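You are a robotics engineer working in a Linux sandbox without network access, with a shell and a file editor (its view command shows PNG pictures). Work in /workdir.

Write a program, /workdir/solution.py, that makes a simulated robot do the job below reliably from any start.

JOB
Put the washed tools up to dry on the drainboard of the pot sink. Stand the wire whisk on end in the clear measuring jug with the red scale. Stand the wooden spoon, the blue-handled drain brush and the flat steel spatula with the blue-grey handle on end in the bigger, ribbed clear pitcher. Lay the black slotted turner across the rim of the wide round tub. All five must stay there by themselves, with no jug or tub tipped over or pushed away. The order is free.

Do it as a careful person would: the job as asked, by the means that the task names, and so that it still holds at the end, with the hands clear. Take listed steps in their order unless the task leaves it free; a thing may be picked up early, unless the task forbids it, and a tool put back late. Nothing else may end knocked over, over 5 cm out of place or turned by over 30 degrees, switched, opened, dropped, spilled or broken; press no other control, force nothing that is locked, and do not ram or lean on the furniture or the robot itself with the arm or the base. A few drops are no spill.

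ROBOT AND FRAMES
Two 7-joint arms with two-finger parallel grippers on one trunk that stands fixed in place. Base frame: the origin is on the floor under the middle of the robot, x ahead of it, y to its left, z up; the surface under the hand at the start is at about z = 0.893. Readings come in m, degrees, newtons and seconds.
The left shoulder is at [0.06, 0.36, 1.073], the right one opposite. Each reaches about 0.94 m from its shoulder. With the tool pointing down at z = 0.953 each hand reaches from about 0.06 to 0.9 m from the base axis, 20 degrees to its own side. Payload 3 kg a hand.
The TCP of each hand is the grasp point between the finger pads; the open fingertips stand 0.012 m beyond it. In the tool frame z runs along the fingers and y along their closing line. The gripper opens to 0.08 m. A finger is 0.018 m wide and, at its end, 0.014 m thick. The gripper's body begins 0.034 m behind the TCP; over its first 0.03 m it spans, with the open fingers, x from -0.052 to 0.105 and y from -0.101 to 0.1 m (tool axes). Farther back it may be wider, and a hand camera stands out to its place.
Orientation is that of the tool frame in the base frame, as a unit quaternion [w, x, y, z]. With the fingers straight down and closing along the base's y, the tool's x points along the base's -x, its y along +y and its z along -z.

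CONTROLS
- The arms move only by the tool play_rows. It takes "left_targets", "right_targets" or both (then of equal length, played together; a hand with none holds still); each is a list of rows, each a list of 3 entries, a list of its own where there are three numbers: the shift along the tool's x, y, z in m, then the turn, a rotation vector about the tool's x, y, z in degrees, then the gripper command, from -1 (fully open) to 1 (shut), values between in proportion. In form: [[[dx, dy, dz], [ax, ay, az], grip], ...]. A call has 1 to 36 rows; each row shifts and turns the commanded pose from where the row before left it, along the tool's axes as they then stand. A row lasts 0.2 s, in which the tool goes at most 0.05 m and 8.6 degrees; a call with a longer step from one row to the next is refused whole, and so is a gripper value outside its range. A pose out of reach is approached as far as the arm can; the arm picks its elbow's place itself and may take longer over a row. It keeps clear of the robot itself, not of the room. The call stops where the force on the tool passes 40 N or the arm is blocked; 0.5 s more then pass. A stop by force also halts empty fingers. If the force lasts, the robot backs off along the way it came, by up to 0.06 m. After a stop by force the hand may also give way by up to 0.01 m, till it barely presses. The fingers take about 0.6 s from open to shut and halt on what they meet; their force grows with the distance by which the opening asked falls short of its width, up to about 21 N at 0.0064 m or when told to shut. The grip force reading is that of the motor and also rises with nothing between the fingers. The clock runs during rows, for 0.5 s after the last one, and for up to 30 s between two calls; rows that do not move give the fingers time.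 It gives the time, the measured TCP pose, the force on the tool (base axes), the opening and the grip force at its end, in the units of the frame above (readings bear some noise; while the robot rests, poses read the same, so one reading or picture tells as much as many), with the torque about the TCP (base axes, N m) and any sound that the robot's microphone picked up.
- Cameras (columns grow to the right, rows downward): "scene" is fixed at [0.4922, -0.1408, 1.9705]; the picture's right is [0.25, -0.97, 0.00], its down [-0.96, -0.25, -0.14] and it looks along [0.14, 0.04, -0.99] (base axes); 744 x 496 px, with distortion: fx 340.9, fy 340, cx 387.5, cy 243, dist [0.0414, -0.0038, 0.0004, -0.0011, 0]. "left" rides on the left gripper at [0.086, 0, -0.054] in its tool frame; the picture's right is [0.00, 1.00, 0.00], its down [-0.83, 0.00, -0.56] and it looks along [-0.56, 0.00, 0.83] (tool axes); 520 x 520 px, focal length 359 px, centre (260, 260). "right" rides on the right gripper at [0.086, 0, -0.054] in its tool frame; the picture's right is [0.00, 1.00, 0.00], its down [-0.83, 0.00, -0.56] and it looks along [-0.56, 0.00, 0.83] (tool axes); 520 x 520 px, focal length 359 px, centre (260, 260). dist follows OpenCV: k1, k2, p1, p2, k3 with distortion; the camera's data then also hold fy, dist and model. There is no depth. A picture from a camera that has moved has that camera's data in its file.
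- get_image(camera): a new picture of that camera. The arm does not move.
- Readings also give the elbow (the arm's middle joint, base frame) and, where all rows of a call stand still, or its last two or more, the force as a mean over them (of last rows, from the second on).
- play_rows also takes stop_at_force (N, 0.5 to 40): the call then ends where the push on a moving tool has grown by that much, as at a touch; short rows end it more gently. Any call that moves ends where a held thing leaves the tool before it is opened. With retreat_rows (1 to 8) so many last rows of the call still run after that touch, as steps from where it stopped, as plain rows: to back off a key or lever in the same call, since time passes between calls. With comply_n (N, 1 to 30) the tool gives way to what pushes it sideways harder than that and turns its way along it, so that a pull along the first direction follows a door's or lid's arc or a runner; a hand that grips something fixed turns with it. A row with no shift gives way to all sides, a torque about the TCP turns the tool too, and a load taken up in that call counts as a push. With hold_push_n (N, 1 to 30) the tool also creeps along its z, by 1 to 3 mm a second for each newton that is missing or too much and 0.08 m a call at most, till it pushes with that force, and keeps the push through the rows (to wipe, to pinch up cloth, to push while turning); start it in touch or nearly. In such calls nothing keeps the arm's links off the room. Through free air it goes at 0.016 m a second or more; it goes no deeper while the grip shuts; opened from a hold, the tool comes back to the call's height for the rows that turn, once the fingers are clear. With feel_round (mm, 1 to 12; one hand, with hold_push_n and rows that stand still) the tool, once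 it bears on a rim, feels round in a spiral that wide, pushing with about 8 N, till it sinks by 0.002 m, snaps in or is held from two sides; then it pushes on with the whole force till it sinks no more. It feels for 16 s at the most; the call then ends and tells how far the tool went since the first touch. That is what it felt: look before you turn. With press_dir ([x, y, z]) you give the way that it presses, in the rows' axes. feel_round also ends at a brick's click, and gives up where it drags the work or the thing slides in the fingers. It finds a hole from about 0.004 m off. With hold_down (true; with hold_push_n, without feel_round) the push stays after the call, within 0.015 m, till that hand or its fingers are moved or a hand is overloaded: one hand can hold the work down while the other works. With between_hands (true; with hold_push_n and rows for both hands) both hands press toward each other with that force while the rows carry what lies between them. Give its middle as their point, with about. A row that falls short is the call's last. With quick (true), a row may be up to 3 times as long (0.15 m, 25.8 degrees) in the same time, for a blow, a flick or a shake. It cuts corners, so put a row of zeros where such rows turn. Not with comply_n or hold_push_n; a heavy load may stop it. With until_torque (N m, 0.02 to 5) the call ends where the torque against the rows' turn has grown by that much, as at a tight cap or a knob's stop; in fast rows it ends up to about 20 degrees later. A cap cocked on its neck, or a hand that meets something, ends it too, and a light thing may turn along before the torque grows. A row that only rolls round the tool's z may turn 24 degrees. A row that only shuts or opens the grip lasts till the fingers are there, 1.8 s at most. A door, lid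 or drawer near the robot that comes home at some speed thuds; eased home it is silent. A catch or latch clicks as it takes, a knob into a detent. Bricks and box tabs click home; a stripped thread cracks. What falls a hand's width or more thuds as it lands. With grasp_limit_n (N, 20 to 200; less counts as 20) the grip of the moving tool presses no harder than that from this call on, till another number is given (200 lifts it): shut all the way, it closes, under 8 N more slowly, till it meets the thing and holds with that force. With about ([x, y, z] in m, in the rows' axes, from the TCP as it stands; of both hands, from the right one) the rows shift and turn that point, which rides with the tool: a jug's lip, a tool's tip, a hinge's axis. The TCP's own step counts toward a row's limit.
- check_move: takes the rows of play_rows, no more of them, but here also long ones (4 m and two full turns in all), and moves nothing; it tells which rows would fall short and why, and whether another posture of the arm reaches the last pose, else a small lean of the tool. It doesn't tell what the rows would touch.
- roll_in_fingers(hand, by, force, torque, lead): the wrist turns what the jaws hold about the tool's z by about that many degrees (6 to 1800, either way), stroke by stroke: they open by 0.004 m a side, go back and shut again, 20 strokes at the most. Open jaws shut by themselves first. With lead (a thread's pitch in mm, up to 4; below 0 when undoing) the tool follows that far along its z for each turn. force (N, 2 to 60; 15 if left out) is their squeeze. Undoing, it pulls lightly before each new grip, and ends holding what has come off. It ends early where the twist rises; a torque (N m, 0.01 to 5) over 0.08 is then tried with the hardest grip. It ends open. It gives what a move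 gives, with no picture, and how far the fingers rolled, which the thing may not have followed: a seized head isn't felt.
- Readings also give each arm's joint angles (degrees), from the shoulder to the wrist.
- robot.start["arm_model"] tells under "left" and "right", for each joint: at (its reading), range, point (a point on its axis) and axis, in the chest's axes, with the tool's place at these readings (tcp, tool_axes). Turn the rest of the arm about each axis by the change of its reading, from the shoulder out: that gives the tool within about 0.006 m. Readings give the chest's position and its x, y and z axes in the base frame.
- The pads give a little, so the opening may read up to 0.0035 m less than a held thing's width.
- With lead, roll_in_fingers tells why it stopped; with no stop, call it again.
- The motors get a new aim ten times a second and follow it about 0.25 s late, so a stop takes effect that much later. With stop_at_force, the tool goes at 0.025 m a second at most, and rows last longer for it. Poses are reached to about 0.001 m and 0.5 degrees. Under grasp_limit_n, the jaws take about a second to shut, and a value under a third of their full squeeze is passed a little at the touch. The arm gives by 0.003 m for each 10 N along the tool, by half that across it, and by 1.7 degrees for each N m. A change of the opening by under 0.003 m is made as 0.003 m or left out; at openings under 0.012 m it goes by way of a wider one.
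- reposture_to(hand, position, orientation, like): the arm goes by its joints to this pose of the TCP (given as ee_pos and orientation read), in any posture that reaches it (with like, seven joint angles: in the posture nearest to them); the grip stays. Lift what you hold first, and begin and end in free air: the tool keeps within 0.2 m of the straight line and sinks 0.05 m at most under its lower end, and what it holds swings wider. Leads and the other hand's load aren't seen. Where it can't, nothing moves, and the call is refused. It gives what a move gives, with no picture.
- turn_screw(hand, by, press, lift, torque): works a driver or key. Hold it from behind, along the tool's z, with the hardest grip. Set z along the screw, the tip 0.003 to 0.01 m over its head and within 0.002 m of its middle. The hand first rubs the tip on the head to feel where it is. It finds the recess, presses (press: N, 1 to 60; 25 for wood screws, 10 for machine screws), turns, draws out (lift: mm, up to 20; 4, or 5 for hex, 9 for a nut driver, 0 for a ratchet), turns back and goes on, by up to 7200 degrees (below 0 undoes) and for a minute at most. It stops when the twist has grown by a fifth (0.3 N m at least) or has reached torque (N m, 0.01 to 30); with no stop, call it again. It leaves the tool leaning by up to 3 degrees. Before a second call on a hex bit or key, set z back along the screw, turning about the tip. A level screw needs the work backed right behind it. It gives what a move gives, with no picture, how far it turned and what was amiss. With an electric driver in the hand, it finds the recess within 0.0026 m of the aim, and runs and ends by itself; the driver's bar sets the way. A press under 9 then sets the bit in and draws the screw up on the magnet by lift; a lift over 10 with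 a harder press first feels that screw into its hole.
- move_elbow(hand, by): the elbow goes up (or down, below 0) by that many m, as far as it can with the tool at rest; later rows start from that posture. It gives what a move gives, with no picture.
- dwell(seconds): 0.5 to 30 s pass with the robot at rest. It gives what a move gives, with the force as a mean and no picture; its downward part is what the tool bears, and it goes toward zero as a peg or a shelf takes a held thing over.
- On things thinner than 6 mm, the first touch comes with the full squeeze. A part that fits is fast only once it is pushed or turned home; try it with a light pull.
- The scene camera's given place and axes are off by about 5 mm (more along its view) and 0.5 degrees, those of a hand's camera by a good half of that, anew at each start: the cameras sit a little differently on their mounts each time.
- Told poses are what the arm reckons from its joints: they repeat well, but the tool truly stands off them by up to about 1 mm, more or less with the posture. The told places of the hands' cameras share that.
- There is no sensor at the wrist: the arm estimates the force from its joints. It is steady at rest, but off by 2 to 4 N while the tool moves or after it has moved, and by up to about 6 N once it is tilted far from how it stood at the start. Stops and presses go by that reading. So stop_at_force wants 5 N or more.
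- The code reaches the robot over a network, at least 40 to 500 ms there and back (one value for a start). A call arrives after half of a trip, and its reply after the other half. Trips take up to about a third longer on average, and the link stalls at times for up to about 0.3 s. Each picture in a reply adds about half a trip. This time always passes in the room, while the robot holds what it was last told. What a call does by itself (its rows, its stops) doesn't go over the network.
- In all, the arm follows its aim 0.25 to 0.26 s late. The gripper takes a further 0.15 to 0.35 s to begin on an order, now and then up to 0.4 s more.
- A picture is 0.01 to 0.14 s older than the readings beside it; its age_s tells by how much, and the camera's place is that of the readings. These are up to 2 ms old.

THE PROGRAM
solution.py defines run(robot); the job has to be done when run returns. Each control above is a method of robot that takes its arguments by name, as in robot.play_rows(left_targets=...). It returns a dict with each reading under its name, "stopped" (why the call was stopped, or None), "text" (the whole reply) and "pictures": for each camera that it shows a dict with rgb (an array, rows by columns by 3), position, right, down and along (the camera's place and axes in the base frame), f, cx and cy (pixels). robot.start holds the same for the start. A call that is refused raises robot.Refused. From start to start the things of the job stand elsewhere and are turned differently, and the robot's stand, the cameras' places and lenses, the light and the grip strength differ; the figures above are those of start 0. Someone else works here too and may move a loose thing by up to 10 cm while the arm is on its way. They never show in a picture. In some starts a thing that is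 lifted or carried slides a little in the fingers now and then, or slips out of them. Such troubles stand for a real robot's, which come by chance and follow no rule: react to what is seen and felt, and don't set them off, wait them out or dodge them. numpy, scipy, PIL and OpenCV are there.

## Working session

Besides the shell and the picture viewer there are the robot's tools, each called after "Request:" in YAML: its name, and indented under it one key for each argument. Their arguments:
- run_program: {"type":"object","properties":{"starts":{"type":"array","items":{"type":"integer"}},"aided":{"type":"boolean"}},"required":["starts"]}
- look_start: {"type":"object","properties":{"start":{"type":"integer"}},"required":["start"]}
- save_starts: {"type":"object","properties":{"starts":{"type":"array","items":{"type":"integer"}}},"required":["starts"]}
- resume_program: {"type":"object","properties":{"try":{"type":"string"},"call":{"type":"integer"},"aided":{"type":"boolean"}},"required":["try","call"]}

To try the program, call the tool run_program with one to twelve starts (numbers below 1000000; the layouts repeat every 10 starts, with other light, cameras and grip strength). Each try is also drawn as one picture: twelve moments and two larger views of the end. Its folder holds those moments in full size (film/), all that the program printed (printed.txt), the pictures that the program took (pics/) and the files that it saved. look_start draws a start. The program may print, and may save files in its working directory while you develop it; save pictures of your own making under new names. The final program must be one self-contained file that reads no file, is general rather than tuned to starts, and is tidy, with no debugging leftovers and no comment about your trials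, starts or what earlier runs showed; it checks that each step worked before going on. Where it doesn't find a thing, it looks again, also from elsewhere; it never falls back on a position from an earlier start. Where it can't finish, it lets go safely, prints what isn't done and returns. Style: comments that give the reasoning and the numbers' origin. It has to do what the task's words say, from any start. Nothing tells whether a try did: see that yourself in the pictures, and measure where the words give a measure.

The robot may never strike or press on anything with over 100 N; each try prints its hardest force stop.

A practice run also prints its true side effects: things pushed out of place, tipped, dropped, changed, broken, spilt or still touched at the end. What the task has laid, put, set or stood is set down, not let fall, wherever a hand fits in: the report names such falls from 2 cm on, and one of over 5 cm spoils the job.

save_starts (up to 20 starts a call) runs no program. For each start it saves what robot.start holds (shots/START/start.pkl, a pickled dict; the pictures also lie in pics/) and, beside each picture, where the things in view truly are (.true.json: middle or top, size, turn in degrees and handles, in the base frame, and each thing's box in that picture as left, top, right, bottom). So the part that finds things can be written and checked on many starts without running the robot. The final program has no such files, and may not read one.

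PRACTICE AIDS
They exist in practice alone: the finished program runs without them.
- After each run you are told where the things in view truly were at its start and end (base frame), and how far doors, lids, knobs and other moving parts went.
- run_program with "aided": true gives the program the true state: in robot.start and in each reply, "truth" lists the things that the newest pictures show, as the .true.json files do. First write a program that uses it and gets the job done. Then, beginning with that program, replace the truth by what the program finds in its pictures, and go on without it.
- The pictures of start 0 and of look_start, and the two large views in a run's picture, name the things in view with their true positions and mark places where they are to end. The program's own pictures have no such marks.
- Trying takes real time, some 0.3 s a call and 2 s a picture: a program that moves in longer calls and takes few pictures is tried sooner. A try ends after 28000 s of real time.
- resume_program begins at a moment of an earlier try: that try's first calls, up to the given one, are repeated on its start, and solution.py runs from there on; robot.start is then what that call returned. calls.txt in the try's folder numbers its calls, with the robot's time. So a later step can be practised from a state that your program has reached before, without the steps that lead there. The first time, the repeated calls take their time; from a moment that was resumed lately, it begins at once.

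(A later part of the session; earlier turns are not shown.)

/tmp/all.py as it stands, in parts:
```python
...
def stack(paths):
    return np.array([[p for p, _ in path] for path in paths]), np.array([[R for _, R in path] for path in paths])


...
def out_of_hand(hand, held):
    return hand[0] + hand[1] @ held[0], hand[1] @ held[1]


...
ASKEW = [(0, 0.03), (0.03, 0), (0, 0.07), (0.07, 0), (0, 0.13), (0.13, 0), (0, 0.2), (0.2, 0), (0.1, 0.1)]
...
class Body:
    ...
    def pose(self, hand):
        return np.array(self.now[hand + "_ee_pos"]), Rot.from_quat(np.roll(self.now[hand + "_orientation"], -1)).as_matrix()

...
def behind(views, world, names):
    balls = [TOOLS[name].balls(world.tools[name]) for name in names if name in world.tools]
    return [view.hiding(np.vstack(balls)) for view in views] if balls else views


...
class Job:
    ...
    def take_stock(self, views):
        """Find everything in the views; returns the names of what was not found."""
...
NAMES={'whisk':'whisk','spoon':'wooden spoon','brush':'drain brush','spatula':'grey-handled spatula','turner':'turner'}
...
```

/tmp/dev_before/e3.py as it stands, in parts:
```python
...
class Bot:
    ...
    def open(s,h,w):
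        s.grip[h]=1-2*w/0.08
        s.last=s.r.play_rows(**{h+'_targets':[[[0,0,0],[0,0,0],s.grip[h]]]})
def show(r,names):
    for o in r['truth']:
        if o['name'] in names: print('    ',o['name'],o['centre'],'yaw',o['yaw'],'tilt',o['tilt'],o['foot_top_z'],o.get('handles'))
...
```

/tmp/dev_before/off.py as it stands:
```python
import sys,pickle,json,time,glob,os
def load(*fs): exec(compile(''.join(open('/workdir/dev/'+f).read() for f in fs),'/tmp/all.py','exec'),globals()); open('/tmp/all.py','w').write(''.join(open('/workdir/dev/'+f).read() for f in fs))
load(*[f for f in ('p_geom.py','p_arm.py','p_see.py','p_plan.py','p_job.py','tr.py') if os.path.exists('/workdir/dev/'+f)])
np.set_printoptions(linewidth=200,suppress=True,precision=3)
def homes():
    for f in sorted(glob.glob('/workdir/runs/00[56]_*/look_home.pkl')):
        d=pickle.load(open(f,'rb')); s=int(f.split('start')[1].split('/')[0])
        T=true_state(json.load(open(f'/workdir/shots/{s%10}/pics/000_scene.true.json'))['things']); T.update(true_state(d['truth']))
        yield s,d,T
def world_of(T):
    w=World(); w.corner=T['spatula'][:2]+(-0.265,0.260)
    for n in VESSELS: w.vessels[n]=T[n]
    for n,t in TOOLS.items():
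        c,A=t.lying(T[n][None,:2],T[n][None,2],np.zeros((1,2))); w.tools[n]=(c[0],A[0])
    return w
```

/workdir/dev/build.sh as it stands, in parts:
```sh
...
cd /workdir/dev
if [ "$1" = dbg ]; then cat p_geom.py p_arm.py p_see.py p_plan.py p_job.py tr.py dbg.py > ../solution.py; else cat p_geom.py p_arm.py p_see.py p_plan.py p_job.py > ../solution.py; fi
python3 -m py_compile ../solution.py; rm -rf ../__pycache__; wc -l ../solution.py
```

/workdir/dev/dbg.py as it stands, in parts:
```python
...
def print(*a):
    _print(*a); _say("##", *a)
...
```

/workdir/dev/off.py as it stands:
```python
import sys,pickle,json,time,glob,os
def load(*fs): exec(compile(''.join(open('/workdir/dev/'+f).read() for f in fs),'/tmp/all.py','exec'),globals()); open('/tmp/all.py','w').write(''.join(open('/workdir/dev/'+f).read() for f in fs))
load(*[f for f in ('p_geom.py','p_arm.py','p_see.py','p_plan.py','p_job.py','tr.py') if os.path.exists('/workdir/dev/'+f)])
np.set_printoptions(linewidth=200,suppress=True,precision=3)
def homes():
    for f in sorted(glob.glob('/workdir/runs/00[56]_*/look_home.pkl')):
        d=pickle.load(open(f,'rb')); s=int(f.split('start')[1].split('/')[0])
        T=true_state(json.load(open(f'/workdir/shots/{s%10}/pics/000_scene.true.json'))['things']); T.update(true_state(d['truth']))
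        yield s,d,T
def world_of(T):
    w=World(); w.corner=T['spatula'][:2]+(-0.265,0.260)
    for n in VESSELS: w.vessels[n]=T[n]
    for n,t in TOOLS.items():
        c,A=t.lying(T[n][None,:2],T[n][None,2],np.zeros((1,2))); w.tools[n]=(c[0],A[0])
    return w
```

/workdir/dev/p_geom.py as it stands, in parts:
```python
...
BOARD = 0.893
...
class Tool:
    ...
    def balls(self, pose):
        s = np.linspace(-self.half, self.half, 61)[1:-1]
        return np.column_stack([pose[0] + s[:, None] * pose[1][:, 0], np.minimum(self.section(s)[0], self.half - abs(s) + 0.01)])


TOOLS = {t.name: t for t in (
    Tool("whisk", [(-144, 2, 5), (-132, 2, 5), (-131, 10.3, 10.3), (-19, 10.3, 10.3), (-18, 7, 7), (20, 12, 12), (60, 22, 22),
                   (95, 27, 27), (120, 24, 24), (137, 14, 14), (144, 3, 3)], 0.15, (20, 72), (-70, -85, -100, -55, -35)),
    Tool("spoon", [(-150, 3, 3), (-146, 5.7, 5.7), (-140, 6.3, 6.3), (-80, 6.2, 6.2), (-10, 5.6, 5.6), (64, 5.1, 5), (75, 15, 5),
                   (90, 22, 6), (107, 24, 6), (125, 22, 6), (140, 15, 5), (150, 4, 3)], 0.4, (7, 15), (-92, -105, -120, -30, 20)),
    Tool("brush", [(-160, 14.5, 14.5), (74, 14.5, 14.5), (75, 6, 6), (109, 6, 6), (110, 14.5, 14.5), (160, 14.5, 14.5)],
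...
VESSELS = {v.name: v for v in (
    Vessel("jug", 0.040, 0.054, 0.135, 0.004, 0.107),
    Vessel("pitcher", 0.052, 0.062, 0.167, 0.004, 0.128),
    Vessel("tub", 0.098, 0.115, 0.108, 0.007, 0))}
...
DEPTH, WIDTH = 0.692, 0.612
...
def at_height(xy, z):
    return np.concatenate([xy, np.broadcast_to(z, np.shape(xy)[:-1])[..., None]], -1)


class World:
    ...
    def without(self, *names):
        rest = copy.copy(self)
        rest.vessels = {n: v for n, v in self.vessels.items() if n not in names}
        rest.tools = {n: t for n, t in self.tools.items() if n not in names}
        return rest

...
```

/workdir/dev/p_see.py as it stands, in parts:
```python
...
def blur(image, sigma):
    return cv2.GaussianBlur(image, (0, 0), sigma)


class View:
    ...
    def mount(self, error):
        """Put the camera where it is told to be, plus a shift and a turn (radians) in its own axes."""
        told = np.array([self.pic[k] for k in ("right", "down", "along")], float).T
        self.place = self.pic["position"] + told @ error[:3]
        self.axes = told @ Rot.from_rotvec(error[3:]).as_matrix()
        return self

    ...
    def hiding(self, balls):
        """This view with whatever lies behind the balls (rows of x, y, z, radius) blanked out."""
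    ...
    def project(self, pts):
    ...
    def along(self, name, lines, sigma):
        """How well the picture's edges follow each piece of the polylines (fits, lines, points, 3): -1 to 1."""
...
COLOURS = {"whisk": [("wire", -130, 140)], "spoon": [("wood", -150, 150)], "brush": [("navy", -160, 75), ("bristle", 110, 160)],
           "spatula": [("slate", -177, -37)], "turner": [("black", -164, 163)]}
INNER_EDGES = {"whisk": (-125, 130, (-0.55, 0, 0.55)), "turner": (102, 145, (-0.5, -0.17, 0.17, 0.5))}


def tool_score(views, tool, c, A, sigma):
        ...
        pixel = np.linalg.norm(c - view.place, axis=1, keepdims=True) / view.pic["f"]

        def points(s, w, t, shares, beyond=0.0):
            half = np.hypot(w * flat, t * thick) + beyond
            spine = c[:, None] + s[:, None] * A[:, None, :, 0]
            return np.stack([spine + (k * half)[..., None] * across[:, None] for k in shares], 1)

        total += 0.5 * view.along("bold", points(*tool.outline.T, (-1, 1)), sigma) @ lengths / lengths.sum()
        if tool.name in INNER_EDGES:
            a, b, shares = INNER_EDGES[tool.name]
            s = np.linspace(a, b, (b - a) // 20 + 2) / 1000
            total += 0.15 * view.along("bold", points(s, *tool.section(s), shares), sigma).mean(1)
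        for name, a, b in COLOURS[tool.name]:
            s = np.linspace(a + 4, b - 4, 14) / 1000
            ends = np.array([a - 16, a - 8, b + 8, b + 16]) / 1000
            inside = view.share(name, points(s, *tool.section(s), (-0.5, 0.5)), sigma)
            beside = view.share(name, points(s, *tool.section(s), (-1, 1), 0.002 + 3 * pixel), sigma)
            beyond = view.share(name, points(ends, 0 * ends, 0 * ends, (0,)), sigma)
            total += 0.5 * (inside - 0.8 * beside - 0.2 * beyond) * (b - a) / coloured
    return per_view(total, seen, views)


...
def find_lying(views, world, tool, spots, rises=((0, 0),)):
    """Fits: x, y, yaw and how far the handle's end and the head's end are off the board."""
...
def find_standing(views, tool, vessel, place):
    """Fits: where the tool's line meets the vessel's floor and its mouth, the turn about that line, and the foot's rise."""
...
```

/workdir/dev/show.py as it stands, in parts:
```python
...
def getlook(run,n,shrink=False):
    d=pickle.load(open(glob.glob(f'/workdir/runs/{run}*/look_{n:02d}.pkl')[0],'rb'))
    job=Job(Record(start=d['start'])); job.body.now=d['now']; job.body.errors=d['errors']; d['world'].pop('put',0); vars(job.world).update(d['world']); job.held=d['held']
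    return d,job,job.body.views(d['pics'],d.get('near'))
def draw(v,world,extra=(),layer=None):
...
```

View /workdir/runs/009_start42/film.png

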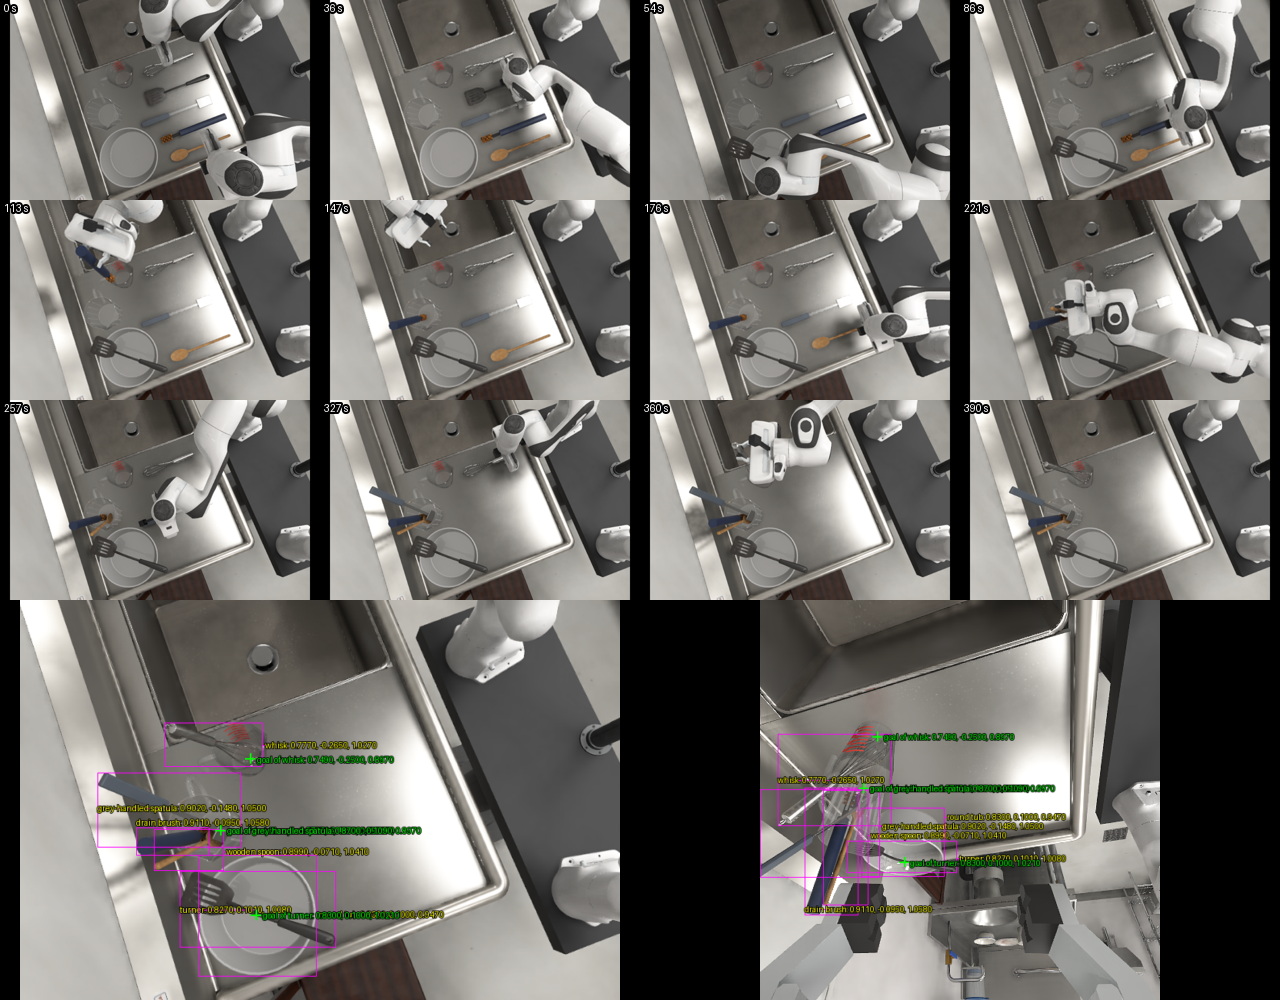

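```bash
cd /workdir && sed -n '/Taking the brush/,$p' runs/009_start42/log.txt | cut -c1-200 | grep -v "^  check"; grep -c "check:" runs/009_start4*/log.txt; grep -h "check:" runs/009_start4*/log.txt | cut -c1-150 | head -8
```

```text
## Taking the brush with the right hand.
  same: tub 0.46/0.46, jug 0.77/0.78, pitcher 0.61/0.61, brush 0.77/0.77, spoon 0.79/0.79, spatula 0.67/0.67, whisk 0.59/0.59
-- look 6 t=87.7 cpu=27
  same: brush 0.67/0.67, tub 0.44/0.45, jug 0.73/0.73, pitcher 0.61/0.62, spoon 0.77/0.78, spatula 0.83/0.83, whisk 0.47/0.49, turner 0.68/0.68
-- look 7 t=112.6 cpu=31
  held 0.68/1.09 x [ 0.1 -0.2  1.7 -1.2 -0.3] CHANGED c [ 0.777 -0.21   1.251] lean 0 to 60 err [1. 2. 2.]
  carry cost 1.8 head 47 tip 0 entry [-8. -8.] foot [26.  3.] lean 7 to 32 z 1.1377
  same: tub 0.44/0.45, jug 0.76/0.77, pitcher 0.68/0.69, spoon 0.66/0.66, spatula 0.69/0.69, whisk 0.59/0.59, turner 0.65/0.66
-- look 8 t=119.9 cpu=35
  held 0.88/1.03 x [ 0.1 -0.2  0.6 -2.1 -0.2] CHANGED c [ 0.865 -0.118  1.25 ] lean 0 to -111 err [2. 1. 2.]
  stop: stopped in row 10 (right hand): the force on the tool changed by as mu ([0.8616, -0.1186, 1.1382], [-2.6, -0.7, 0.4])
## Hitch: the arm fell short
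  same: tub 0.42/0.44, jug 0.44/0.48, pitcher 0.55/0.56, spoon 0.67/0.67, spatula 0.69/0.70, whisk 0.60/0.60, turner 0.65/0.66
-- look 9 t=153.1 cpu=37
  brush 0.21/0.53 True True put=True c [ 0.912 -0.089  1.055] lean 10 to 54 err [ 1.  1. -3.]
  plan spoon left aside=False total 7.1 grasp 0.7 open 0.042 held [-92.  -0.  11.] cost 6.0 head 2 tip 15 entry [-16.  -4.] foot [-5. 11.] lean 14 to 77 z 1.1400 checks 20/6
## Taking the spoon with the left hand.
  same: tub 0.47/0.47, jug 0.79/0.79, pitcher 0.61/0.65, spoon 0.78/0.78, spatula 0.66/0.66, turner 0.56/0.56, whisk 0.61/0.61
-- look 10 t=166.3 cpu=43
  spoon 0.04/0.66 True True put=False c [0.492 0.132 0.9  ] lean 91 to 179 err [-2.  0. -1.]
## Something has been moved; planning anew.
  plan spoon left aside=False total 6.1 grasp 0.0 open 0.042 held [-92.  -0.   8.] cost 5.9 head 2 tip 15 entry [-16.   0.] foot [-5. 11.] lean 14 to 77 z 1.1400 checks 22/6
  same: tub 0.45/0.45, jug 0.94/0.94, pitcher 0.71/0.72, spatula 0.67/0.67, whisk 0.65/0.65, turner 0.52/0.53, brush 0.63/0.63
-- look 11 t=177.0 cpu=47
  same: spoon 0.70/0.73, tub 0.45/0.45, jug 0.93/0.93, pitcher 0.71/0.71, spatula 0.67/0.67, whisk 0.65/0.65, turner 0.52/0.53, brush 0.63/0.63
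-- look 12 t=201.5 cpu=51
  held 0.47/0.84 x [ 3.   0.6  0.1  0.1 -0.2] CHANGED c [ 0.697 -0.116  1.236] lean 17 to -178 err [ 2. -0.  1.]
  carry cost 5.4 head -13 tip 15 entry [-16.   4.] foot [-1. 11.] lean 14 to 77 z 1.1408
  same: tub 0.44/0.44, jug 0.92/0.92, pitcher 0.74/0.76, spatula 0.71/0.71, whisk 0.51/0.56, turner 0.54/0.56, brush 0.63/0.63
-- look 13 t=209.2 cpu=54
  held 0.71/0.76 x [ 0.1  0.5  0.4 -0.8 -0.2] same c [ 0.824 -0.098  1.235] lean 15 to 168 err [ 2. -0.  0.]
  stop: stopped in row 12 (left hand): the force on the tool changed by as muc ([0.8478, -0.104, 1.1392], [-4.0, 3.8, 2.6])
  same: tub 0.43/0.43, jug 0.77/0.78, pitcher 0.69/0.71, spatula 0.48/0.50, whisk 0.68/0.68, turner 0.56/0.58, brush 0.49/0.50
-- look 14 t=241.0 cpu=58
  spoon 0.29/0.49 True True put=True c [ 0.878 -0.059  1.042] lean 16 to 70 err [2. 2. 0.]
  plan spatula right aside=False total 2.8 grasp 0.0 open 0.055 held [-66.   0.   7.] cost 2.6 head 2 tip 0 entry [-32.   0.] foot [-39.  12.] lean 25 to -58 z 1.1410 checks 27/6
## Taking the spatula with the right hand.
  same: tub 0.47/0.48, jug 0.81/0.81, pitcher 0.64/0.66, brush 0.51/0.51, spatula 0.66/0.66, turner 0.55/0.55, whisk 0.59/0.59
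-- look 15 t=256.4 cpu=63
  same: spatula 0.51/0.51, tub 0.44/0.46, jug 0.73/0.73, pitcher 0.61/0.63, whisk 0.55/0.55, turner 0.68/0.68, brush 0.58/0.63, spoon 0.50/0.50
-- look 16 t=274.8 cpu=67
  held 0.72/1.00 x [ 2.2 -0.4  2.6 -0.6  0.5] CHANGED c [ 0.716 -0.115  1.268] lean 2 to 170 err [2. 0. 1.]
  carry cost 2.2 head 2 tip 0 entry [-32.   0.] foot [-39.  12.] lean 25 to -58 z 1.1407
  same: tub 0.42/0.42, jug 0.63/0.65, pitcher 0.65/0.67, whisk 0.40/0.50, turner 0.65/0.65, brush 0.64/0.66, spoon 0.51/0.51
-- look 17 t=282.7 cpu=71
  held 1.13/1.16 x [-0.  -2.5 -0.1 -1.   0.5] same c [ 0.84  -0.11   1.267] lean 0 to 159 err [ 2. -0.  2.]
  stop: stopped in row 8 (right hand): the force on the tool changed by as muc ([0.829, -0.1107, 1.145], [-2.1, -0.3, 0.6])
  same: tub 0.41/0.42, jug 0.38/0.38, pitcher 0.50/0.54, whisk 0.43/0.53, turner 0.64/0.65, brush 0.53/0.55, spoon 0.42/0.49
-- look 18 t=313.8 cpu=75
  brush 0.38/0.52 True True put=True c [ 0.912 -0.094  1.056] lean 8 to 52 err [ 1.  1. -2.]
  spoon 0.00/0.45 True True put=True c [ 0.899 -0.071  1.043] lean 16 to 44 err [-0.  0.  2.]
  spatula -0.05/0.65 True True put=True c [ 0.903 -0.147  1.048] lean 31 to -47 err [ 1.  1. -2.]
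  plan whisk right aside=False total 2.7 grasp 0.0 open 0.051 held [-70.  -0.   0.] cost 2.2 head -21 tip 0 entry [0. 0.] foot [-15.   6.] lean 24 to -21 z 1.1120 checks 32/6
## Taking the whisk with the right hand.
  same: tub 0.45/0.46, jug 0.81/0.81, pitcher 0.55/0.57, turner 0.56/0.56, whisk 0.61/0.61
-- look 19 t=327.2 cpu=81
  same: whisk 0.52/0.53, tub 0.42/0.43, jug 0.72/0.73, pitcher 0.51/0.58, turner 0.68/0.68, brush 0.53/0.58, spoon 0.57/0.57, spatula 0.59/0.59
-- look 20 t=352.4 cpu=85
  held 0.18/0.26 x [ 0.1  3.2  0.2 -0.9  0.5] same c [ 0.631 -0.204  1.202] lean 0 to 14 err [ 7. -1.  3.]
  carry cost 1.7 head -21 tip 0 entry [0. 0.] foot [-15.   6.] lean 24 to -21 z 1.1123
  same: tub 0.41/0.42, jug 0.65/0.65, pitcher 0.50/0.59, turner 0.66/0.67, brush 0.60/0.60, spoon 0.58/0.59, spatula 0.61/0.62
-- look 21 t=359.7 cpu=89
  held 0.19/0.23 x [ 1.   0.9  1.  -0.7  0.3] same c [ 0.752 -0.252  1.203] lean 0 to 134 err [ 6. -1.  4.]
  stop: stopped in row 8 (right hand): the force on the tool changed by as muc ([0.7524, -0.2527, 1.1149], [-2.8, 1.3, -0.8])
  same: tub 0.40/0.41, jug 0.43/0.46, pitcher 0.55/0.61, turner 0.65/0.66, brush 0.60/0.59, spoon 0.58/0.59, spatula 0.62/0.63
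-- look 22 t=389.4 cpu=91
  whisk 0.34/0.49 True True put=False c [ 0.334 -0.362  0.941] lean 104 to 98 err [-443.  -97.  -86.]
  plan whisk None checks 34/6
  plan whisk None checks 34/6
## Not done: whisk
  same: tub 0.46/0.46, jug 0.77/0.83, pitcher 0.59/0.63, brush 0.52/0.52, spoon 0.46/0.46, spatula 0.64/0.64, turner 0.56/0.56
runs/009_start42/log.txt:6
runs/009_start43/log.txt:0
  check: right hand would fall short: r (row 15: the arm is stretched; short by 0.013 m and 6.0 degrees; another posture of the arm reaches the last p
  check: right hand would fall short: r (row 13: the arm is stretched; short by 0.014 m and 7.0 degrees; another posture of the arm reaches the last p
  check: right hand would fall short: r (row 13: the arm is stretched; short by 0.015 m and 6.0 degrees; another posture of the arm reaches the last p
  check: right hand would fall short: r (row 11: the arm is stretched; short by 0.01 m and 4.0 degrees; another posture of the arm reaches the last po
  check: right hand would fall short: r (row 13: the arm is stretched; short by 0.016 m and 6.0 degrees; another posture of the arm reaches the last p
  check: right hand would fall short: r (row 10: the arm is stretched; short by 0.014 m and 5.0 degrees; another posture of the arm reaches the last p
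```

```bash
cd /workdir && sed -n '/Taking the whisk/,$p' runs/009_start43/log.txt | cut -c1-170 | grep -v "^  check"; cat > /tmp/a.py <<'E'
exec(open('/workdir/dev/show.py').read())
rows=[]
for run,n in (('009_start42',22),('009_start43',len(glob.glob('/workdir/runs/009_start43/look*')))):
    d,job,V=getlook(run,n); row=[]
    for v in V:
        u,w=v.project(at_height(job.world.vessels['jug'][:2],1.03)[None])[0].astype(int)
        for im in (v.pic['rgb'][...,::-1],cv2.cvtColor((v.maps['wire']*255).astype(np.uint8),cv2.COLOR_GRAY2BGR)):
            im=cv2.copyMakeBorder(im,100,100,100,100,0); row.append(cv2.resize(im[w:w+200,u:u+200],(300,300),interpolation=cv2.INTER_CUBIC))
    rows.append(np.hstack(row))
row=[]
for run,n,h in (('009_start42',19,'right'),('009_start42',20,'right'),('009_start42',20,'left'),('009_start42',21,'right'),('009_start43',n-1,'left'),('009_start43',n-1,'right')):
    d,job,V=getlook(run,n); v=[v for v in V if v.camera==h][0]
    ex=[('whisk',out_of_hand(job.body.pose(d['near']),job.held))] if job.held else []
    row.append(cv2.resize(draw(v,job.world,ex),(600,600),interpolation=cv2.INTER_CUBIC))
rows+=[np.hstack(row[:3]),np.hstack(row[3:])]
cv2.imwrite('/tmp/m.png',np.vstack(rows))
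E
python3 /tmp/a.py
```

```text
## Taking the whisk with the left hand.
  same: tub 0.45/0.46, jug 0.75/0.75, pitcher 0.59/0.60, brush 0.52/0.52, turner 0.64/0.64, whisk 0.61/0.61
-- look 19 t=324.1 cpu=82
  same: whisk 0.50/0.52, tub 0.45/0.48, jug 0.86/0.86, pitcher 0.63/0.66, turner 0.67/0.67, brush 0.68/0.68, spoon 0.51/0.52, spatula 0.56/0.60
-- look 20 t=347.8 cpu=86
  held 0.18/0.29 x [ 3.1 -5.1  4.  -0.3  0.5] same c [ 0.636 -0.106  1.199] lean 15 to 114 err [-1.  6. -0.]
  spatula 0.52/0.71 True True put=True c [ 0.836 -0.061  1.057] lean 30 to 55 err [-1. -2. -0.]
  carry cost 15.0 head -81 tip 0 entry [-8.  4.] foot [-6. 10.] lean 19 to -111 z 1.1112
  same: tub 0.41/0.43, jug 0.83/0.84, pitcher 0.66/0.69, turner 0.67/0.68, brush 0.71/0.72, spoon 0.44/0.51
-- look 21 t=358.0 cpu=91
  held 0.08/0.21 x [ 1.6 -3.4  8.  -2.  -0.6] same c [ 0.696 -0.248  1.202] lean 0 to -177 err [-0.  5.  1.]
  stop: stopped in row 10 (left hand): the force on the tool changed by as muc ([0.6946, -0.249, 1.1119], [0.1, -0.2, 3.0])
  same: tub 0.43/0.45, jug 0.75/0.77, pitcher 0.47/0.48, turner 0.67/0.69, brush 0.64/0.65, spoon 0.41/0.49, spatula 0.66/0.64
-- look 22 t=388.4 cpu=94
  spatula 0.46/0.47 True True put=True c [ 0.842 -0.057  1.07 ] lean 13 to 86 err [ 5.  2. 13.]
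  whisk 0.22/0.47 True True put=False c [ 0.931 -0.401  0.913] lean 94 to 89 err [ 248. -123. -113.]
  plan whisk None checks 28/0
  plan whisk None checks 28/0
## Not done: whisk
  same: tub 0.44/0.45, jug 0.56/0.61, pitcher 0.55/0.56, brush 0.52/0.51, spoon 0.53/0.52, turner 0.63/0.63
```

View /tmp/m.png

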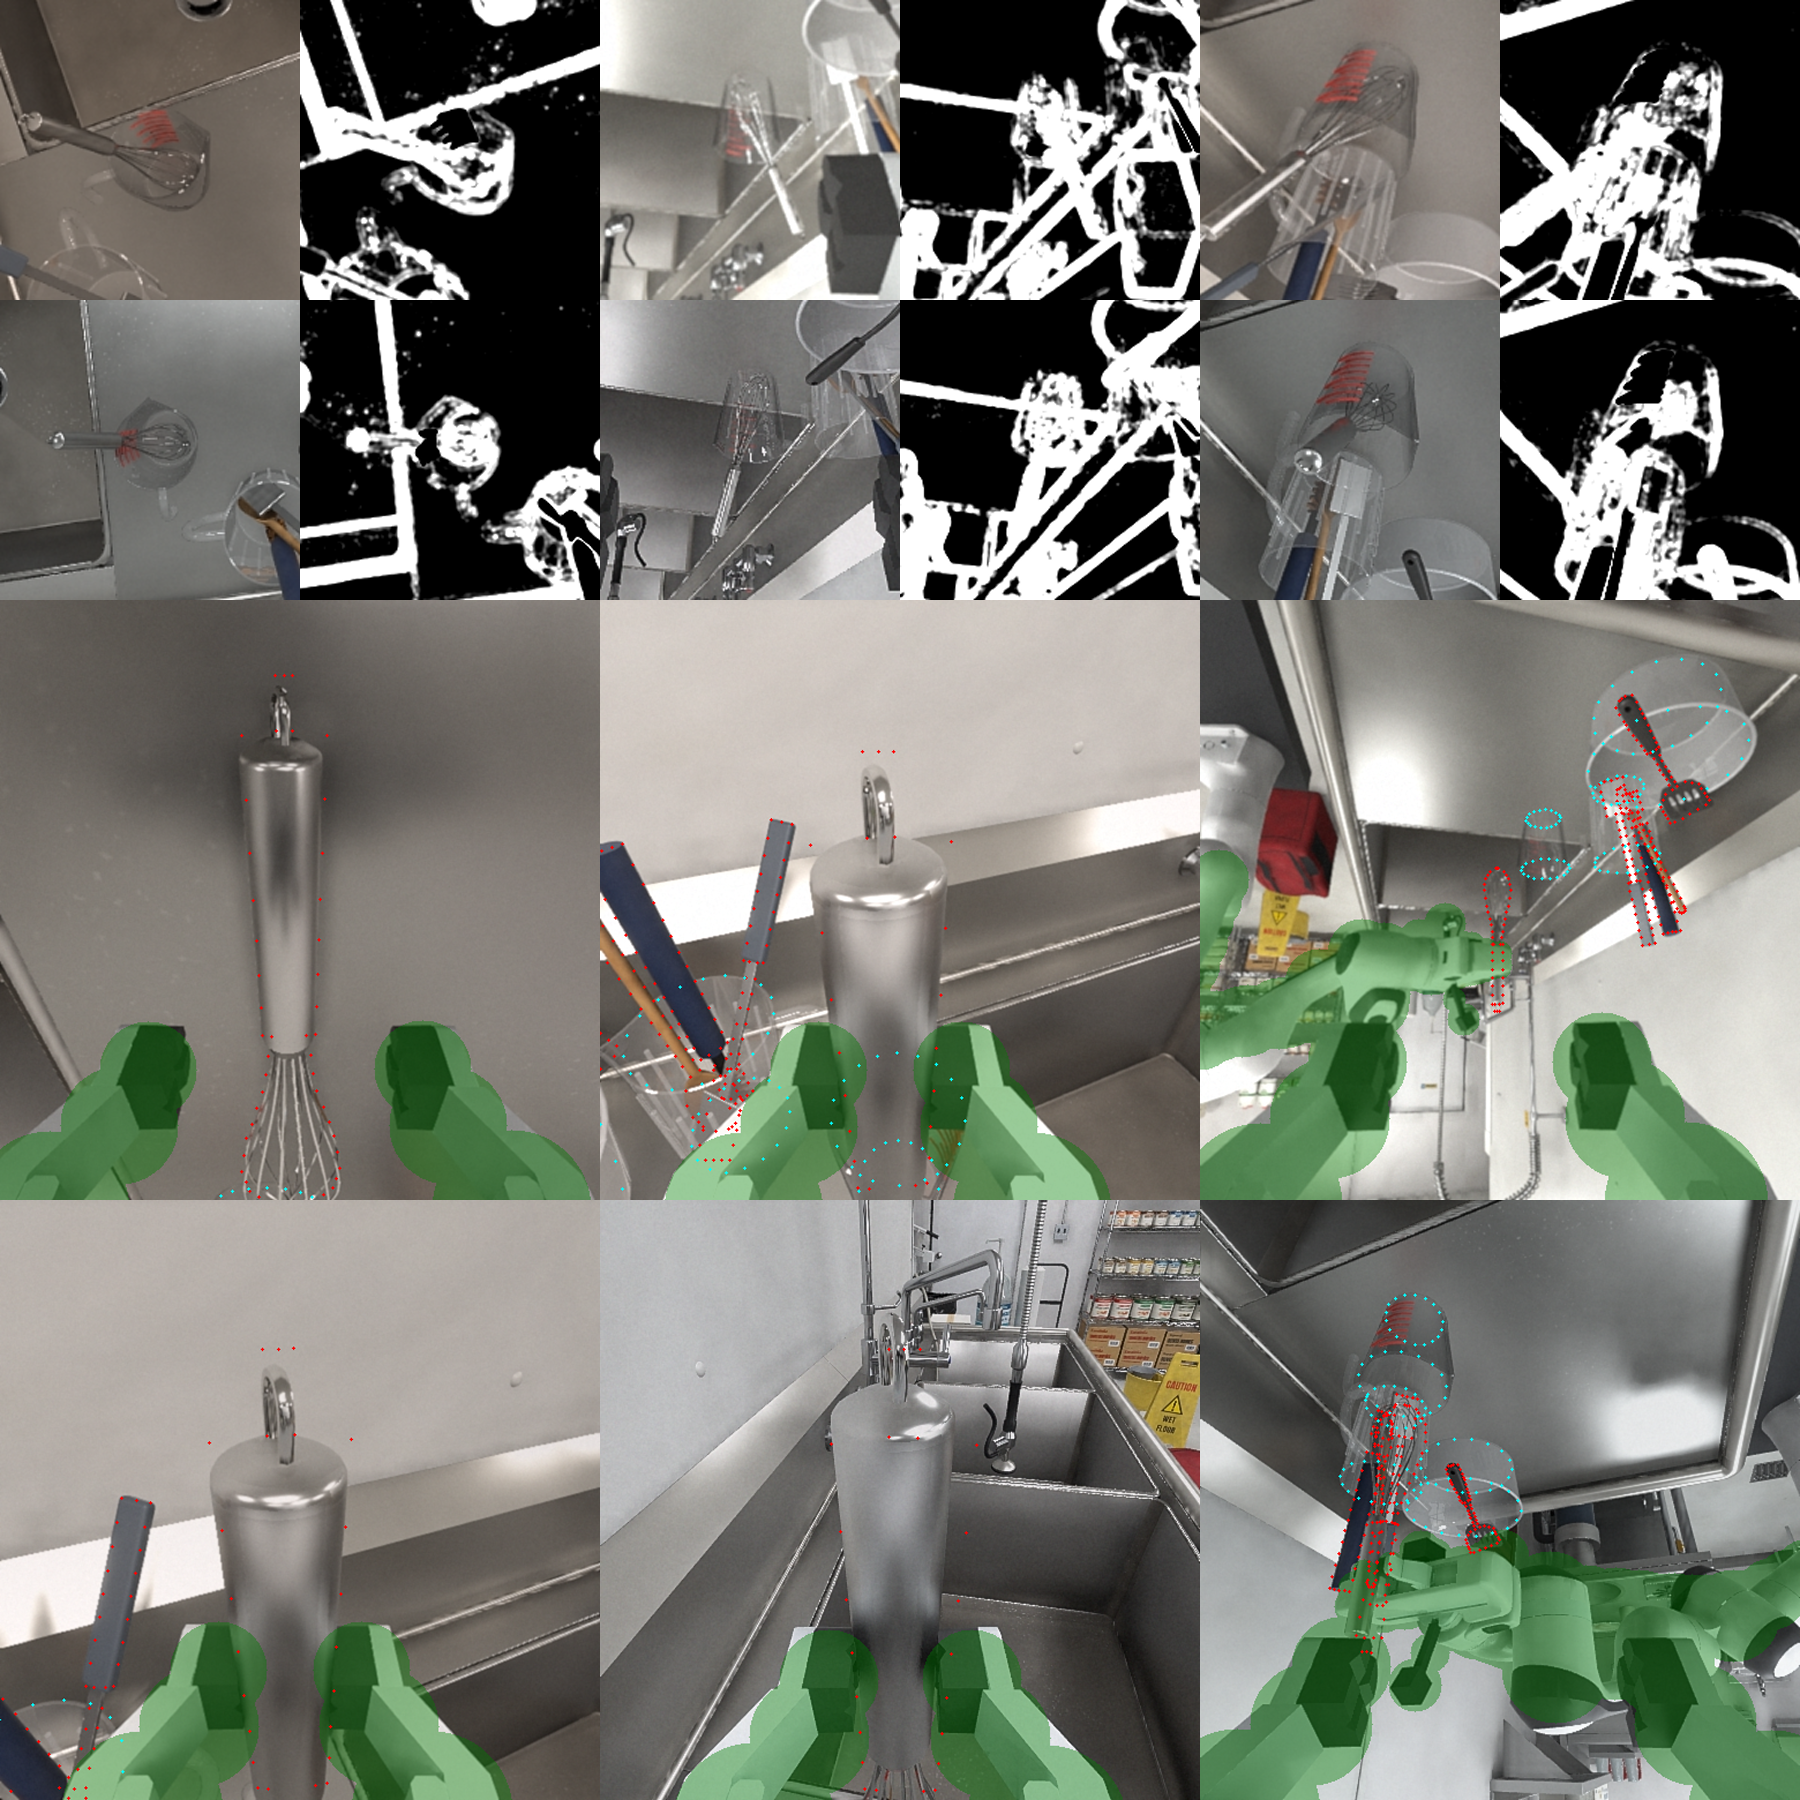

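```bash
cd /workdir && cat > /tmp/a.py <<'E'
exec(open('/workdir/dev/show.py').read())
from scipy.ndimage import map_coordinates
def widths(run,n,name='whisk'):
    d,job,V=getlook(run,n); h=d['near']; v=[x for x in V if x.camera==h][0].mount(np.zeros(6)); t=TOOLS[name]
    T={o['name']:o for o in d['truth']}[NAMES[name]]
    c,A=job.world.tools[name] if name in job.world.tools else out_of_hand(job.body.pose(h),job.held)
    print(T, c, A[:,0])
    c=c+A[:,0]*((np.array(T['centre'])-c)@A[:,0])
    im=np.log(blur(v.pic['rgb'].astype(np.float32),0.7)+12); out=[]
    for s in [*np.arange(-0.148,-0.118,0.002),*np.arange(-0.118,0.03,0.008)]:
        p=c+s*A[:,0]; uv=v.project(p[None])[0]
        if not (5<uv[1]<515): continue
        ys=np.linspace(0.006,0.014,200); r=[]
        for k in (-1,1):
            u=v.project(p+k*ys[:,None]*A[:,1]); vals=np.stack([map_coordinates(im[...,j],[u[:,1],u[:,0]],order=1) for j in range(3)],1)
            g=np.linalg.norm(np.gradient(cv2.GaussianBlur(vals,(1,0),0,sigmaY=3),axis=0),axis=1); r.append(ys[np.argmax(g)])
        dist=np.linalg.norm(np.cross(p-v.place,A[:,0]))
        out.append(f"{s*1000:.0f}:{500*sum(r):.2f}")
    print(run,n,name,f'd={dist*1000:.0f}',' '.join(out))
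for a in [('009_start42',19),('009_start43',19),('009_start42',20),('009_start42',21),('009_start43',20),('009_start43',21)]: widths(*a)
E
python3 /tmp/a.py
```

```text
{'name': 'whisk', 'centre': [0.519, -0.242, 0.92], 'size': [0.289, 0.056, 0.053], 'yaw': 3.0, 'tilt': 0, 'foot_top_z': [0.893, 0.946], 'handles': [[0.439, -0.248, 0.907]]} [ 0.516 -0.243  0.913] [0.996 0.055 0.072]
009_start42 19 whisk d=105 -148:10.64 -146:12.45 -144:7.63 -142:9.86 -140:10.02 -138:10.48 -136:8.71 -134:6.66 -132:8.59 -130:9.04 -128:10.34 -126:7.89 -124:10.40 -122:10.20 -120:10.30 -118:10.36 -110:9.38 -102:9.12 -94:6.80 -86:8.99 -78:9.98 -70:9.06 -62:9.14 -54:9.22 -46:10.12 -38:10.08 -30:10.30 -22:10.36 -14:8.27 -6:8.57 2:7.35 10:7.49 18:7.85 26:8.93
{'name': 'whisk', 'centre': [0.438, -0.293, 0.92], 'size': [0.289, 0.056, 0.053], 'yaw': 18.0, 'tilt': 0, 'foot_top_z': [0.893, 0.946], 'handles': [[0.362, -0.319, 0.907]]} [ 0.436 -0.295  0.913] [0.955 0.287 0.072]
009_start43 19 whisk d=105 -148:11.71 -146:9.54 -144:7.21 -142:7.33 -140:6.38 -138:7.27 -136:9.70 -134:6.74 -132:9.72 -130:11.73 -128:10.20 -126:8.39 -124:10.10 -122:12.07 -120:11.17 -118:12.69 -110:9.56 -102:9.88 -94:9.80 -86:9.32 -78:9.26 -70:9.28 -62:9.36 -54:9.24 -46:9.12 -38:10.46 -30:10.48 -22:9.76 -14:9.32 -6:8.39 2:6.64 10:7.01 18:7.99 26:7.65
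{'name': 'whisk', 'centre': [0.624, -0.203, 1.199], 'size': [0.289, 0.056, 0.053], 'yaw': -12.0, 'tilt': 94, 'foot_top_z': [1.052, 1.345], 'handles': [[0.631, -0.205, 1.279]]} [ 0.631 -0.204  1.202] [-0.001 -0.    -1.   ]
009_start42 20 whisk d=54 -148:9.52 -146:9.36 -144:11.09 -142:9.80 -140:7.91 -138:9.54 -136:12.85 -134:8.41 -132:9.96 -130:9.34 -128:10.20 -126:10.04 -124:10.52 -122:10.56 -120:10.60 -118:8.65 -110:10.46 -102:10.48 -94:10.68 -86:10.52 -78:9.48 -70:10.42 -62:11.19 -54:10.20 -46:10.46 -38:12.29 -30:10.48 -22:12.33
{'name': 'whisk', 'centre': [0.746, -0.251, 1.199], 'size': [0.289, 0.056, 0.053], 'yaw': -13.0, 'tilt': 94, 'foot_top_z': [1.053, 1.345], 'handles': [[0.752, -0.252, 1.28]]} [ 0.752 -0.252  1.203] [ 0.002 -0.003 -1.   ]
009_start42 21 whisk d=54 -148:11.29 -146:8.47 -144:13.36 -142:10.42 -140:11.59 -138:11.29 -136:10.06 -134:10.36 -132:8.59 -130:9.80 -128:10.38 -126:9.80 -124:8.35 -122:10.46 -120:10.46 -118:10.42 -110:10.50 -102:9.46 -94:13.66 -86:10.50 -78:9.70 -70:10.02 -62:9.82 -54:12.43 -46:12.61 -38:13.74 -30:13.36 -22:10.38
{'name': 'whisk', 'centre': [0.637, -0.112, 1.199], 'size': [0.289, 0.056, 0.053], 'yaw': -65.0, 'tilt': 109, 'foot_top_z': [1.053, 1.344], 'handles': [[0.632, -0.098, 1.278]]} [ 0.636 -0.106  1.199] [ 0.108 -0.241 -0.964]
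009_start43 20 whisk d=53 -148:6.68 -146:8.73 -144:8.41 -142:6.52 -140:6.42 -138:10.56 -136:10.76 -134:9.12 -132:9.40 -130:8.89 -128:9.24 -126:10.18 -124:9.06 -122:9.20 -120:9.34 -118:11.07 -110:9.06 -102:8.73 -94:8.65 -86:8.49 -78:9.30 -70:8.83 -62:9.16 -54:10.50 -46:8.45 -38:9.58 -30:8.67 -22:8.77 -14:8.89
{'name': 'whisk', 'centre': [0.696, -0.253, 1.201], 'size': [0.289, 0.056, 0.053], 'yaw': -76.0, 'tilt': 94, 'foot_top_z': [1.055, 1.347], 'handles': [[0.698, -0.26, 1.282]]} [ 0.696 -0.248  1.202] [ 0.001  0.    -1.   ]
009_start43 21 whisk d=54 -148:8.35 -146:9.76 -144:11.49 -142:12.93 -140:10.64 -138:11.55 -136:10.98 -134:12.05 -132:11.03 -130:10.98 -128:8.69 -126:11.01 -124:8.87 -122:8.57 -120:10.04 -118:8.69 -110:8.99 -102:9.66 -94:8.77 -86:8.55 -78:9.36 -70:8.97 -62:9.58 -54:10.50 -46:8.47 -38:9.24 -30:6.48 -22:6.60 -14:8.97
```

```bash
cd /workdir/dev && python3 - <<'E'
def sub(f,a,b,n=1):
    s=open(f).read(); assert s.count(a)>=1,(f,a); open(f,'w').write(s.replace(a,b,n))
sub('p_geom.py','(-132, 2, 5), (-131, 10.3, 10.3), (-19, 10.3, 10.3), (-18, 7, 7), (20, 12, 12)','(-131, 2, 5), (-130, 6, 6), (-126, 10.2, 10.2), (-19, 10.2, 10.2), (-18, 6, 6), (20, 11, 11)')
sub('p_see.py','(-0.5, 0.5)), sigma)','SH.get(name, (-0.5, 0.5))), sigma)')
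sub('p_see.py','INNER_EDGES = ','SH = {}\nINNER_EDGES = ')
E
cat > /tmp/a.py <<'E'
exec(open('/workdir/dev/show.py').read())
t=TOOLS['whisk']; cases=[]
for run,n in [('008_start40',1),('008_start40',12),('008_start41',9),('009_start42',18),('009_start43',18),('007_start31',1),('007_start33',1),('009_start42',22),('009_start43',22)]:
    d,job,V=getlook(run,n)
    if n==1: job.take_stock(V)
    w=job.world; cases.append((run,n,w,behind(V,w,set(w.tools)-{'whisk'})))
def rim(w):
    a=at_height(w.corner-(0,WIDTH+0.004),BOARD); return np.column_stack([np.linspace(a,a+DEPTH*X,100),np.full(100,0.007)])
for label,col,sh,hide in [('base',(-130,140),(-.5,.5),0),('hide',(-130,140),(-.5,.5),1),('bulb',(30,140),(-.75,-.25,.25,.75),0),('bulb+hide',(30,140),(-.75,-.25,.25,.75),1),('wide',(-130,140),(-.8,0,.8),1)]:
    COLOURS['whisk']=[('wire',*col)]; SH['wire']=sh; o=label+'\n'
    for run,n,w,V in cases:
        if hide: V=[v.hiding(rim(w)) for v in V]
        spots=w.spots(0.006,0.015); st=find_standing(V,t,VESSELS['jug'],w.vessels['jug'])
        if n==22: true=st; G=V; wrong=0
        else: true=find_lying(V,w,t,spots); G=[v.hiding(t.balls(true.pose)+(0,0,0,0.01)) for v in V]; wrong=st.score
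        w2=w.without('whisk'); g=max(find_lying(G,w2,t,spots),find_lying(G,w2,t,spots,ASKEW),key=lambda f:f.score)
        o+=f"  {true.score:.2f} st {wrong:.2f} ghost {g.score:.2f} {(g.pose[0][:2]-w.corner).round(2)}"+(f' {true.pose[0]}\n' if n==22 else ';')
    print(o)
E
python3 /tmp/a.py
```

```text
base
  0.51 st 0.20 ghost 0.51 [ 0.02 -0.61];  0.60 st 0.20 ghost 0.54 [ 0.04 -0.64];  0.60 st 0.18 ghost 0.51 [ 0.03 -0.35];  0.61 st 0.19 ghost 0.53 [ 0.03 -0.61];  0.61 st 0.23 ghost 0.51 [ 0.03 -0.36];  0.58 st 0.18 ghost 0.46 [ 0.66 -0.68];  0.53 st 0.18 ghost 0.46 [ 0.67 -0.68];  0.40 st 0.00 ghost 0.53 [ 0.03 -0.61] [ 0.786 -0.266  1.025]
  0.30 st 0.00 ghost 0.51 [ 0.03 -0.36] [ 0.689 -0.29   1.022]

hide
  0.52 st 0.22 ghost 0.53 [ 0.03 -0.6 ];  0.61 st 0.21 ghost 0.55 [ 0.04 -0.64];  0.60 st 0.18 ghost 0.52 [ 0.03 -0.33];  0.63 st 0.20 ghost 0.53 [ 0.04 -0.69];  0.59 st 0.23 ghost 0.53 [ 0.03 -0.45];  0.58 st 0.18 ghost 0.47 [ 0.67 -0.47];  0.53 st 0.18 ghost 0.44 [ 0.03 -0.61];  0.40 st 0.00 ghost 0.54 [ 0.04 -0.69] [ 0.786 -0.267  1.027]
  0.30 st 0.00 ghost 0.51 [ 0.03 -0.26] [ 0.689 -0.29   1.022]

bulb
  0.48 st 0.20 ghost 0.48 [ 0.03 -0.33];  0.59 st 0.18 ghost 0.50 [ 0.03 -0.28];  0.58 st 0.16 ghost 0.53 [ 0.05 -0.26];  0.51 st 0.20 ghost 0.51 [ 0.03 -0.39];  0.60 st 0.22 ghost 0.58 [ 0.05 -0.29];  0.52 st 0.18 ghost 0.50 [ 0.06 -0.41];  0.50 st 0.16 ghost 0.46 [ 0.01 -0.25];  0.35 st 0.00 ghost 0.51 [ 0.03 -0.21] [ 0.786 -0.266  1.025]
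  0.32 st 0.00 ghost 0.57 [ 0.04 -0.27] [ 0.688 -0.282  1.029]

bulb+hide
  0.52 st 0.18 ghost 0.48 [ 0.02 -0.29];  0.62 st 0.18 ghost 0.48 [ 0.04 -0.39];  0.58 st 0.17 ghost 0.55 [ 0.05 -0.26];  0.56 st 0.22 ghost 0.53 [ 0.03 -0.42];  0.59 st 0.23 ghost 0.61 [ 0.04 -0.29];  0.52 st 0.18 ghost 0.56 [ 0.05 -0.27];  0.52 st 0.16 ghost 0.46 [ 0.01 -0.25];  0.35 st 0.00 ghost 0.49 [ 0.02 -0.31] [ 0.785 -0.266  1.026]
  0.32 st 0.00 ghost 0.59 [ 0.04 -0.29] [ 0.688 -0.283  1.029]

wide
  0.50 st 0.19 ghost 0.49 [ 0.04 -0.59];  0.60 st 0.19 ghost 0.54 [ 0.05 -0.62];  0.60 st 0.17 ghost 0.49 [ 0.03 -0.34];  0.62 st 0.18 ghost 0.50 [ 0.04 -0.69];  0.57 st 0.18 ghost 0.48 [ 0.03 -0.34];  0.56 st 0.16 ghost 0.45 [ 0.03 -0.3 ];  0.50 st 0.17 ghost 0.42 [ 0.66 -0.69];  0.40 st 0.00 ghost 0.52 [ 0.04 -0.69] [ 0.785 -0.266  1.027]
  0.29 st 0.00 ghost 0.49 [ 0.03 -0.25] [ 0.689 -0.29   1.02 ]
```

```bash
cd /workdir/dev && python3 - <<'E'
def sub(f,a,b,n=1):
    s=open(f).read(); assert s.count(a)>=1,(f,a); open(f,'w').write(s.replace(a,b,n))
sub('p_see.py','''        if tool.name in INNER_EDGES:''','''        girth = np.full(5, SH['g'])
        onward = [points(end * (tool.half + np.linspace(0.008, 0.08, 5)), girth, girth, (-1, 0, 1)) for end in (-1, 1)]
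        total -= SH['w'] * view.along("bold", np.concatenate(onward, 1), sigma).clip(0).mean(1)
        if tool.name in INNER_EDGES:''')
s=open('/tmp/a.py').read()
a=s.index('for label,col'); b=s.index('    for run,n,w,V in cases')
s=s[:a]+'''for label,col,sh,hide,g,wt in [('w.3',(-130,140),(-.5,.5),0,0.01,0.3),('w.5',(-130,140),(-.5,.5),0,0.01,0.5),('wide.5',(-130,140),(-.8,0,.8),0,0.01,0.5),('wide.7',(-130,140),(-.8,0,.8),0,0.012,0.7)]:
    COLOURS['whisk']=[('wire',*col)]; SH.update(wire=sh,g=g,w=wt); o=label+'\\n'
'''+s[b:]
s=s.replace("if n==1: job.take_stock(V)","SH.update(g=0.01,w=0.4)\n    if n==1: job.take_stock(V)")
open('/tmp/a.py','w').write(s)
E
python3 /tmp/a.py
```

```text
w.3
  0.50 st 0.20 ghost 0.39 [ 0.02 -0.57];  0.59 st 0.18 ghost 0.42 [ 0.04 -0.64];  0.60 st 0.17 ghost 0.42 [ 0.6  -0.69];  0.61 st 0.18 ghost 0.43 [ 0.04 -0.56];  0.60 st 0.18 ghost 0.39 [ 0.04 -0.55];  0.58 st 0.18 ghost 0.41 [ 0.67 -0.66];  0.52 st 0.17 ghost 0.41 [ 0.67 -0.68];  0.40 st 0.00 ghost 0.44 [ 0.04 -0.58] [ 0.786 -0.266  1.026]
  0.29 st 0.00 ghost 0.39 [ 0.67 -0.64] [ 0.689 -0.289  1.022]

w.5
  0.50 st 0.19 ghost 0.38 [ 0.04 -0.58];  0.59 st 0.17 ghost 0.38 [ 0.04 -0.64];  0.60 st 0.17 ghost 0.34 [ 0.03 -0.3 ];  0.61 st 0.18 ghost 0.41 [ 0.04 -0.57];  0.60 st 0.20 ghost 0.36 [ 0.02 -0.17];  0.58 st 0.17 ghost 0.36 [ 0.01 -0.25];  0.52 st 0.16 ghost 0.38 [ 0.67 -0.68];  0.40 st 0.00 ghost 0.42 [ 0.04 -0.58] [ 0.786 -0.266  1.026]
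  0.29 st 0.00 ghost 0.36 [ 0.02 -0.16] [ 0.689 -0.289  1.023]

wide.5
  0.48 st 0.17 ghost 0.37 [ 0.02 -0.62];  0.59 st 0.15 ghost 0.35 [ 0.03 -0.65];  0.60 st 0.16 ghost 0.33 [ 0.04 -0.3 ];  0.59 st 0.16 ghost 0.39 [ 0.04 -0.58];  0.60 st 0.17 ghost 0.36 [ 0.02 -0.17];  0.56 st 0.16 ghost 0.35 [ 0.04 -0.65];  0.50 st 0.15 ghost 0.36 [ 0.67 -0.67];  0.40 st 0.00 ghost 0.40 [ 0.04 -0.57] [ 0.785 -0.266  1.027]
  0.28 st 0.00 ghost 0.36 [ 0.02 -0.16] [ 0.689 -0.291  1.019]

wide.7
  0.48 st 0.16 ghost 0.36 [ 0.03 -0.61];  0.59 st 0.14 ghost 0.34 [ 0.03 -0.65];  0.60 st 0.15 ghost 0.33 [ 0.04 -0.31];  0.59 st 0.15 ghost 0.37 [ 0.04 -0.58];  0.60 st 0.17 ghost 0.34 [ 0.05 -0.68];  0.56 st 0.16 ghost 0.37 [ 0.6  -0.73];  0.50 st 0.15 ghost 0.32 [ 0.67 -0.67];  0.40 st 0.00 ghost 0.37 [ 0.04 -0.58] [ 0.785 -0.266  1.027]
  0.28 st 0.00 ghost 0.33 [ 0.02 -0.17] [ 0.689 -0.291  1.02 ]
```

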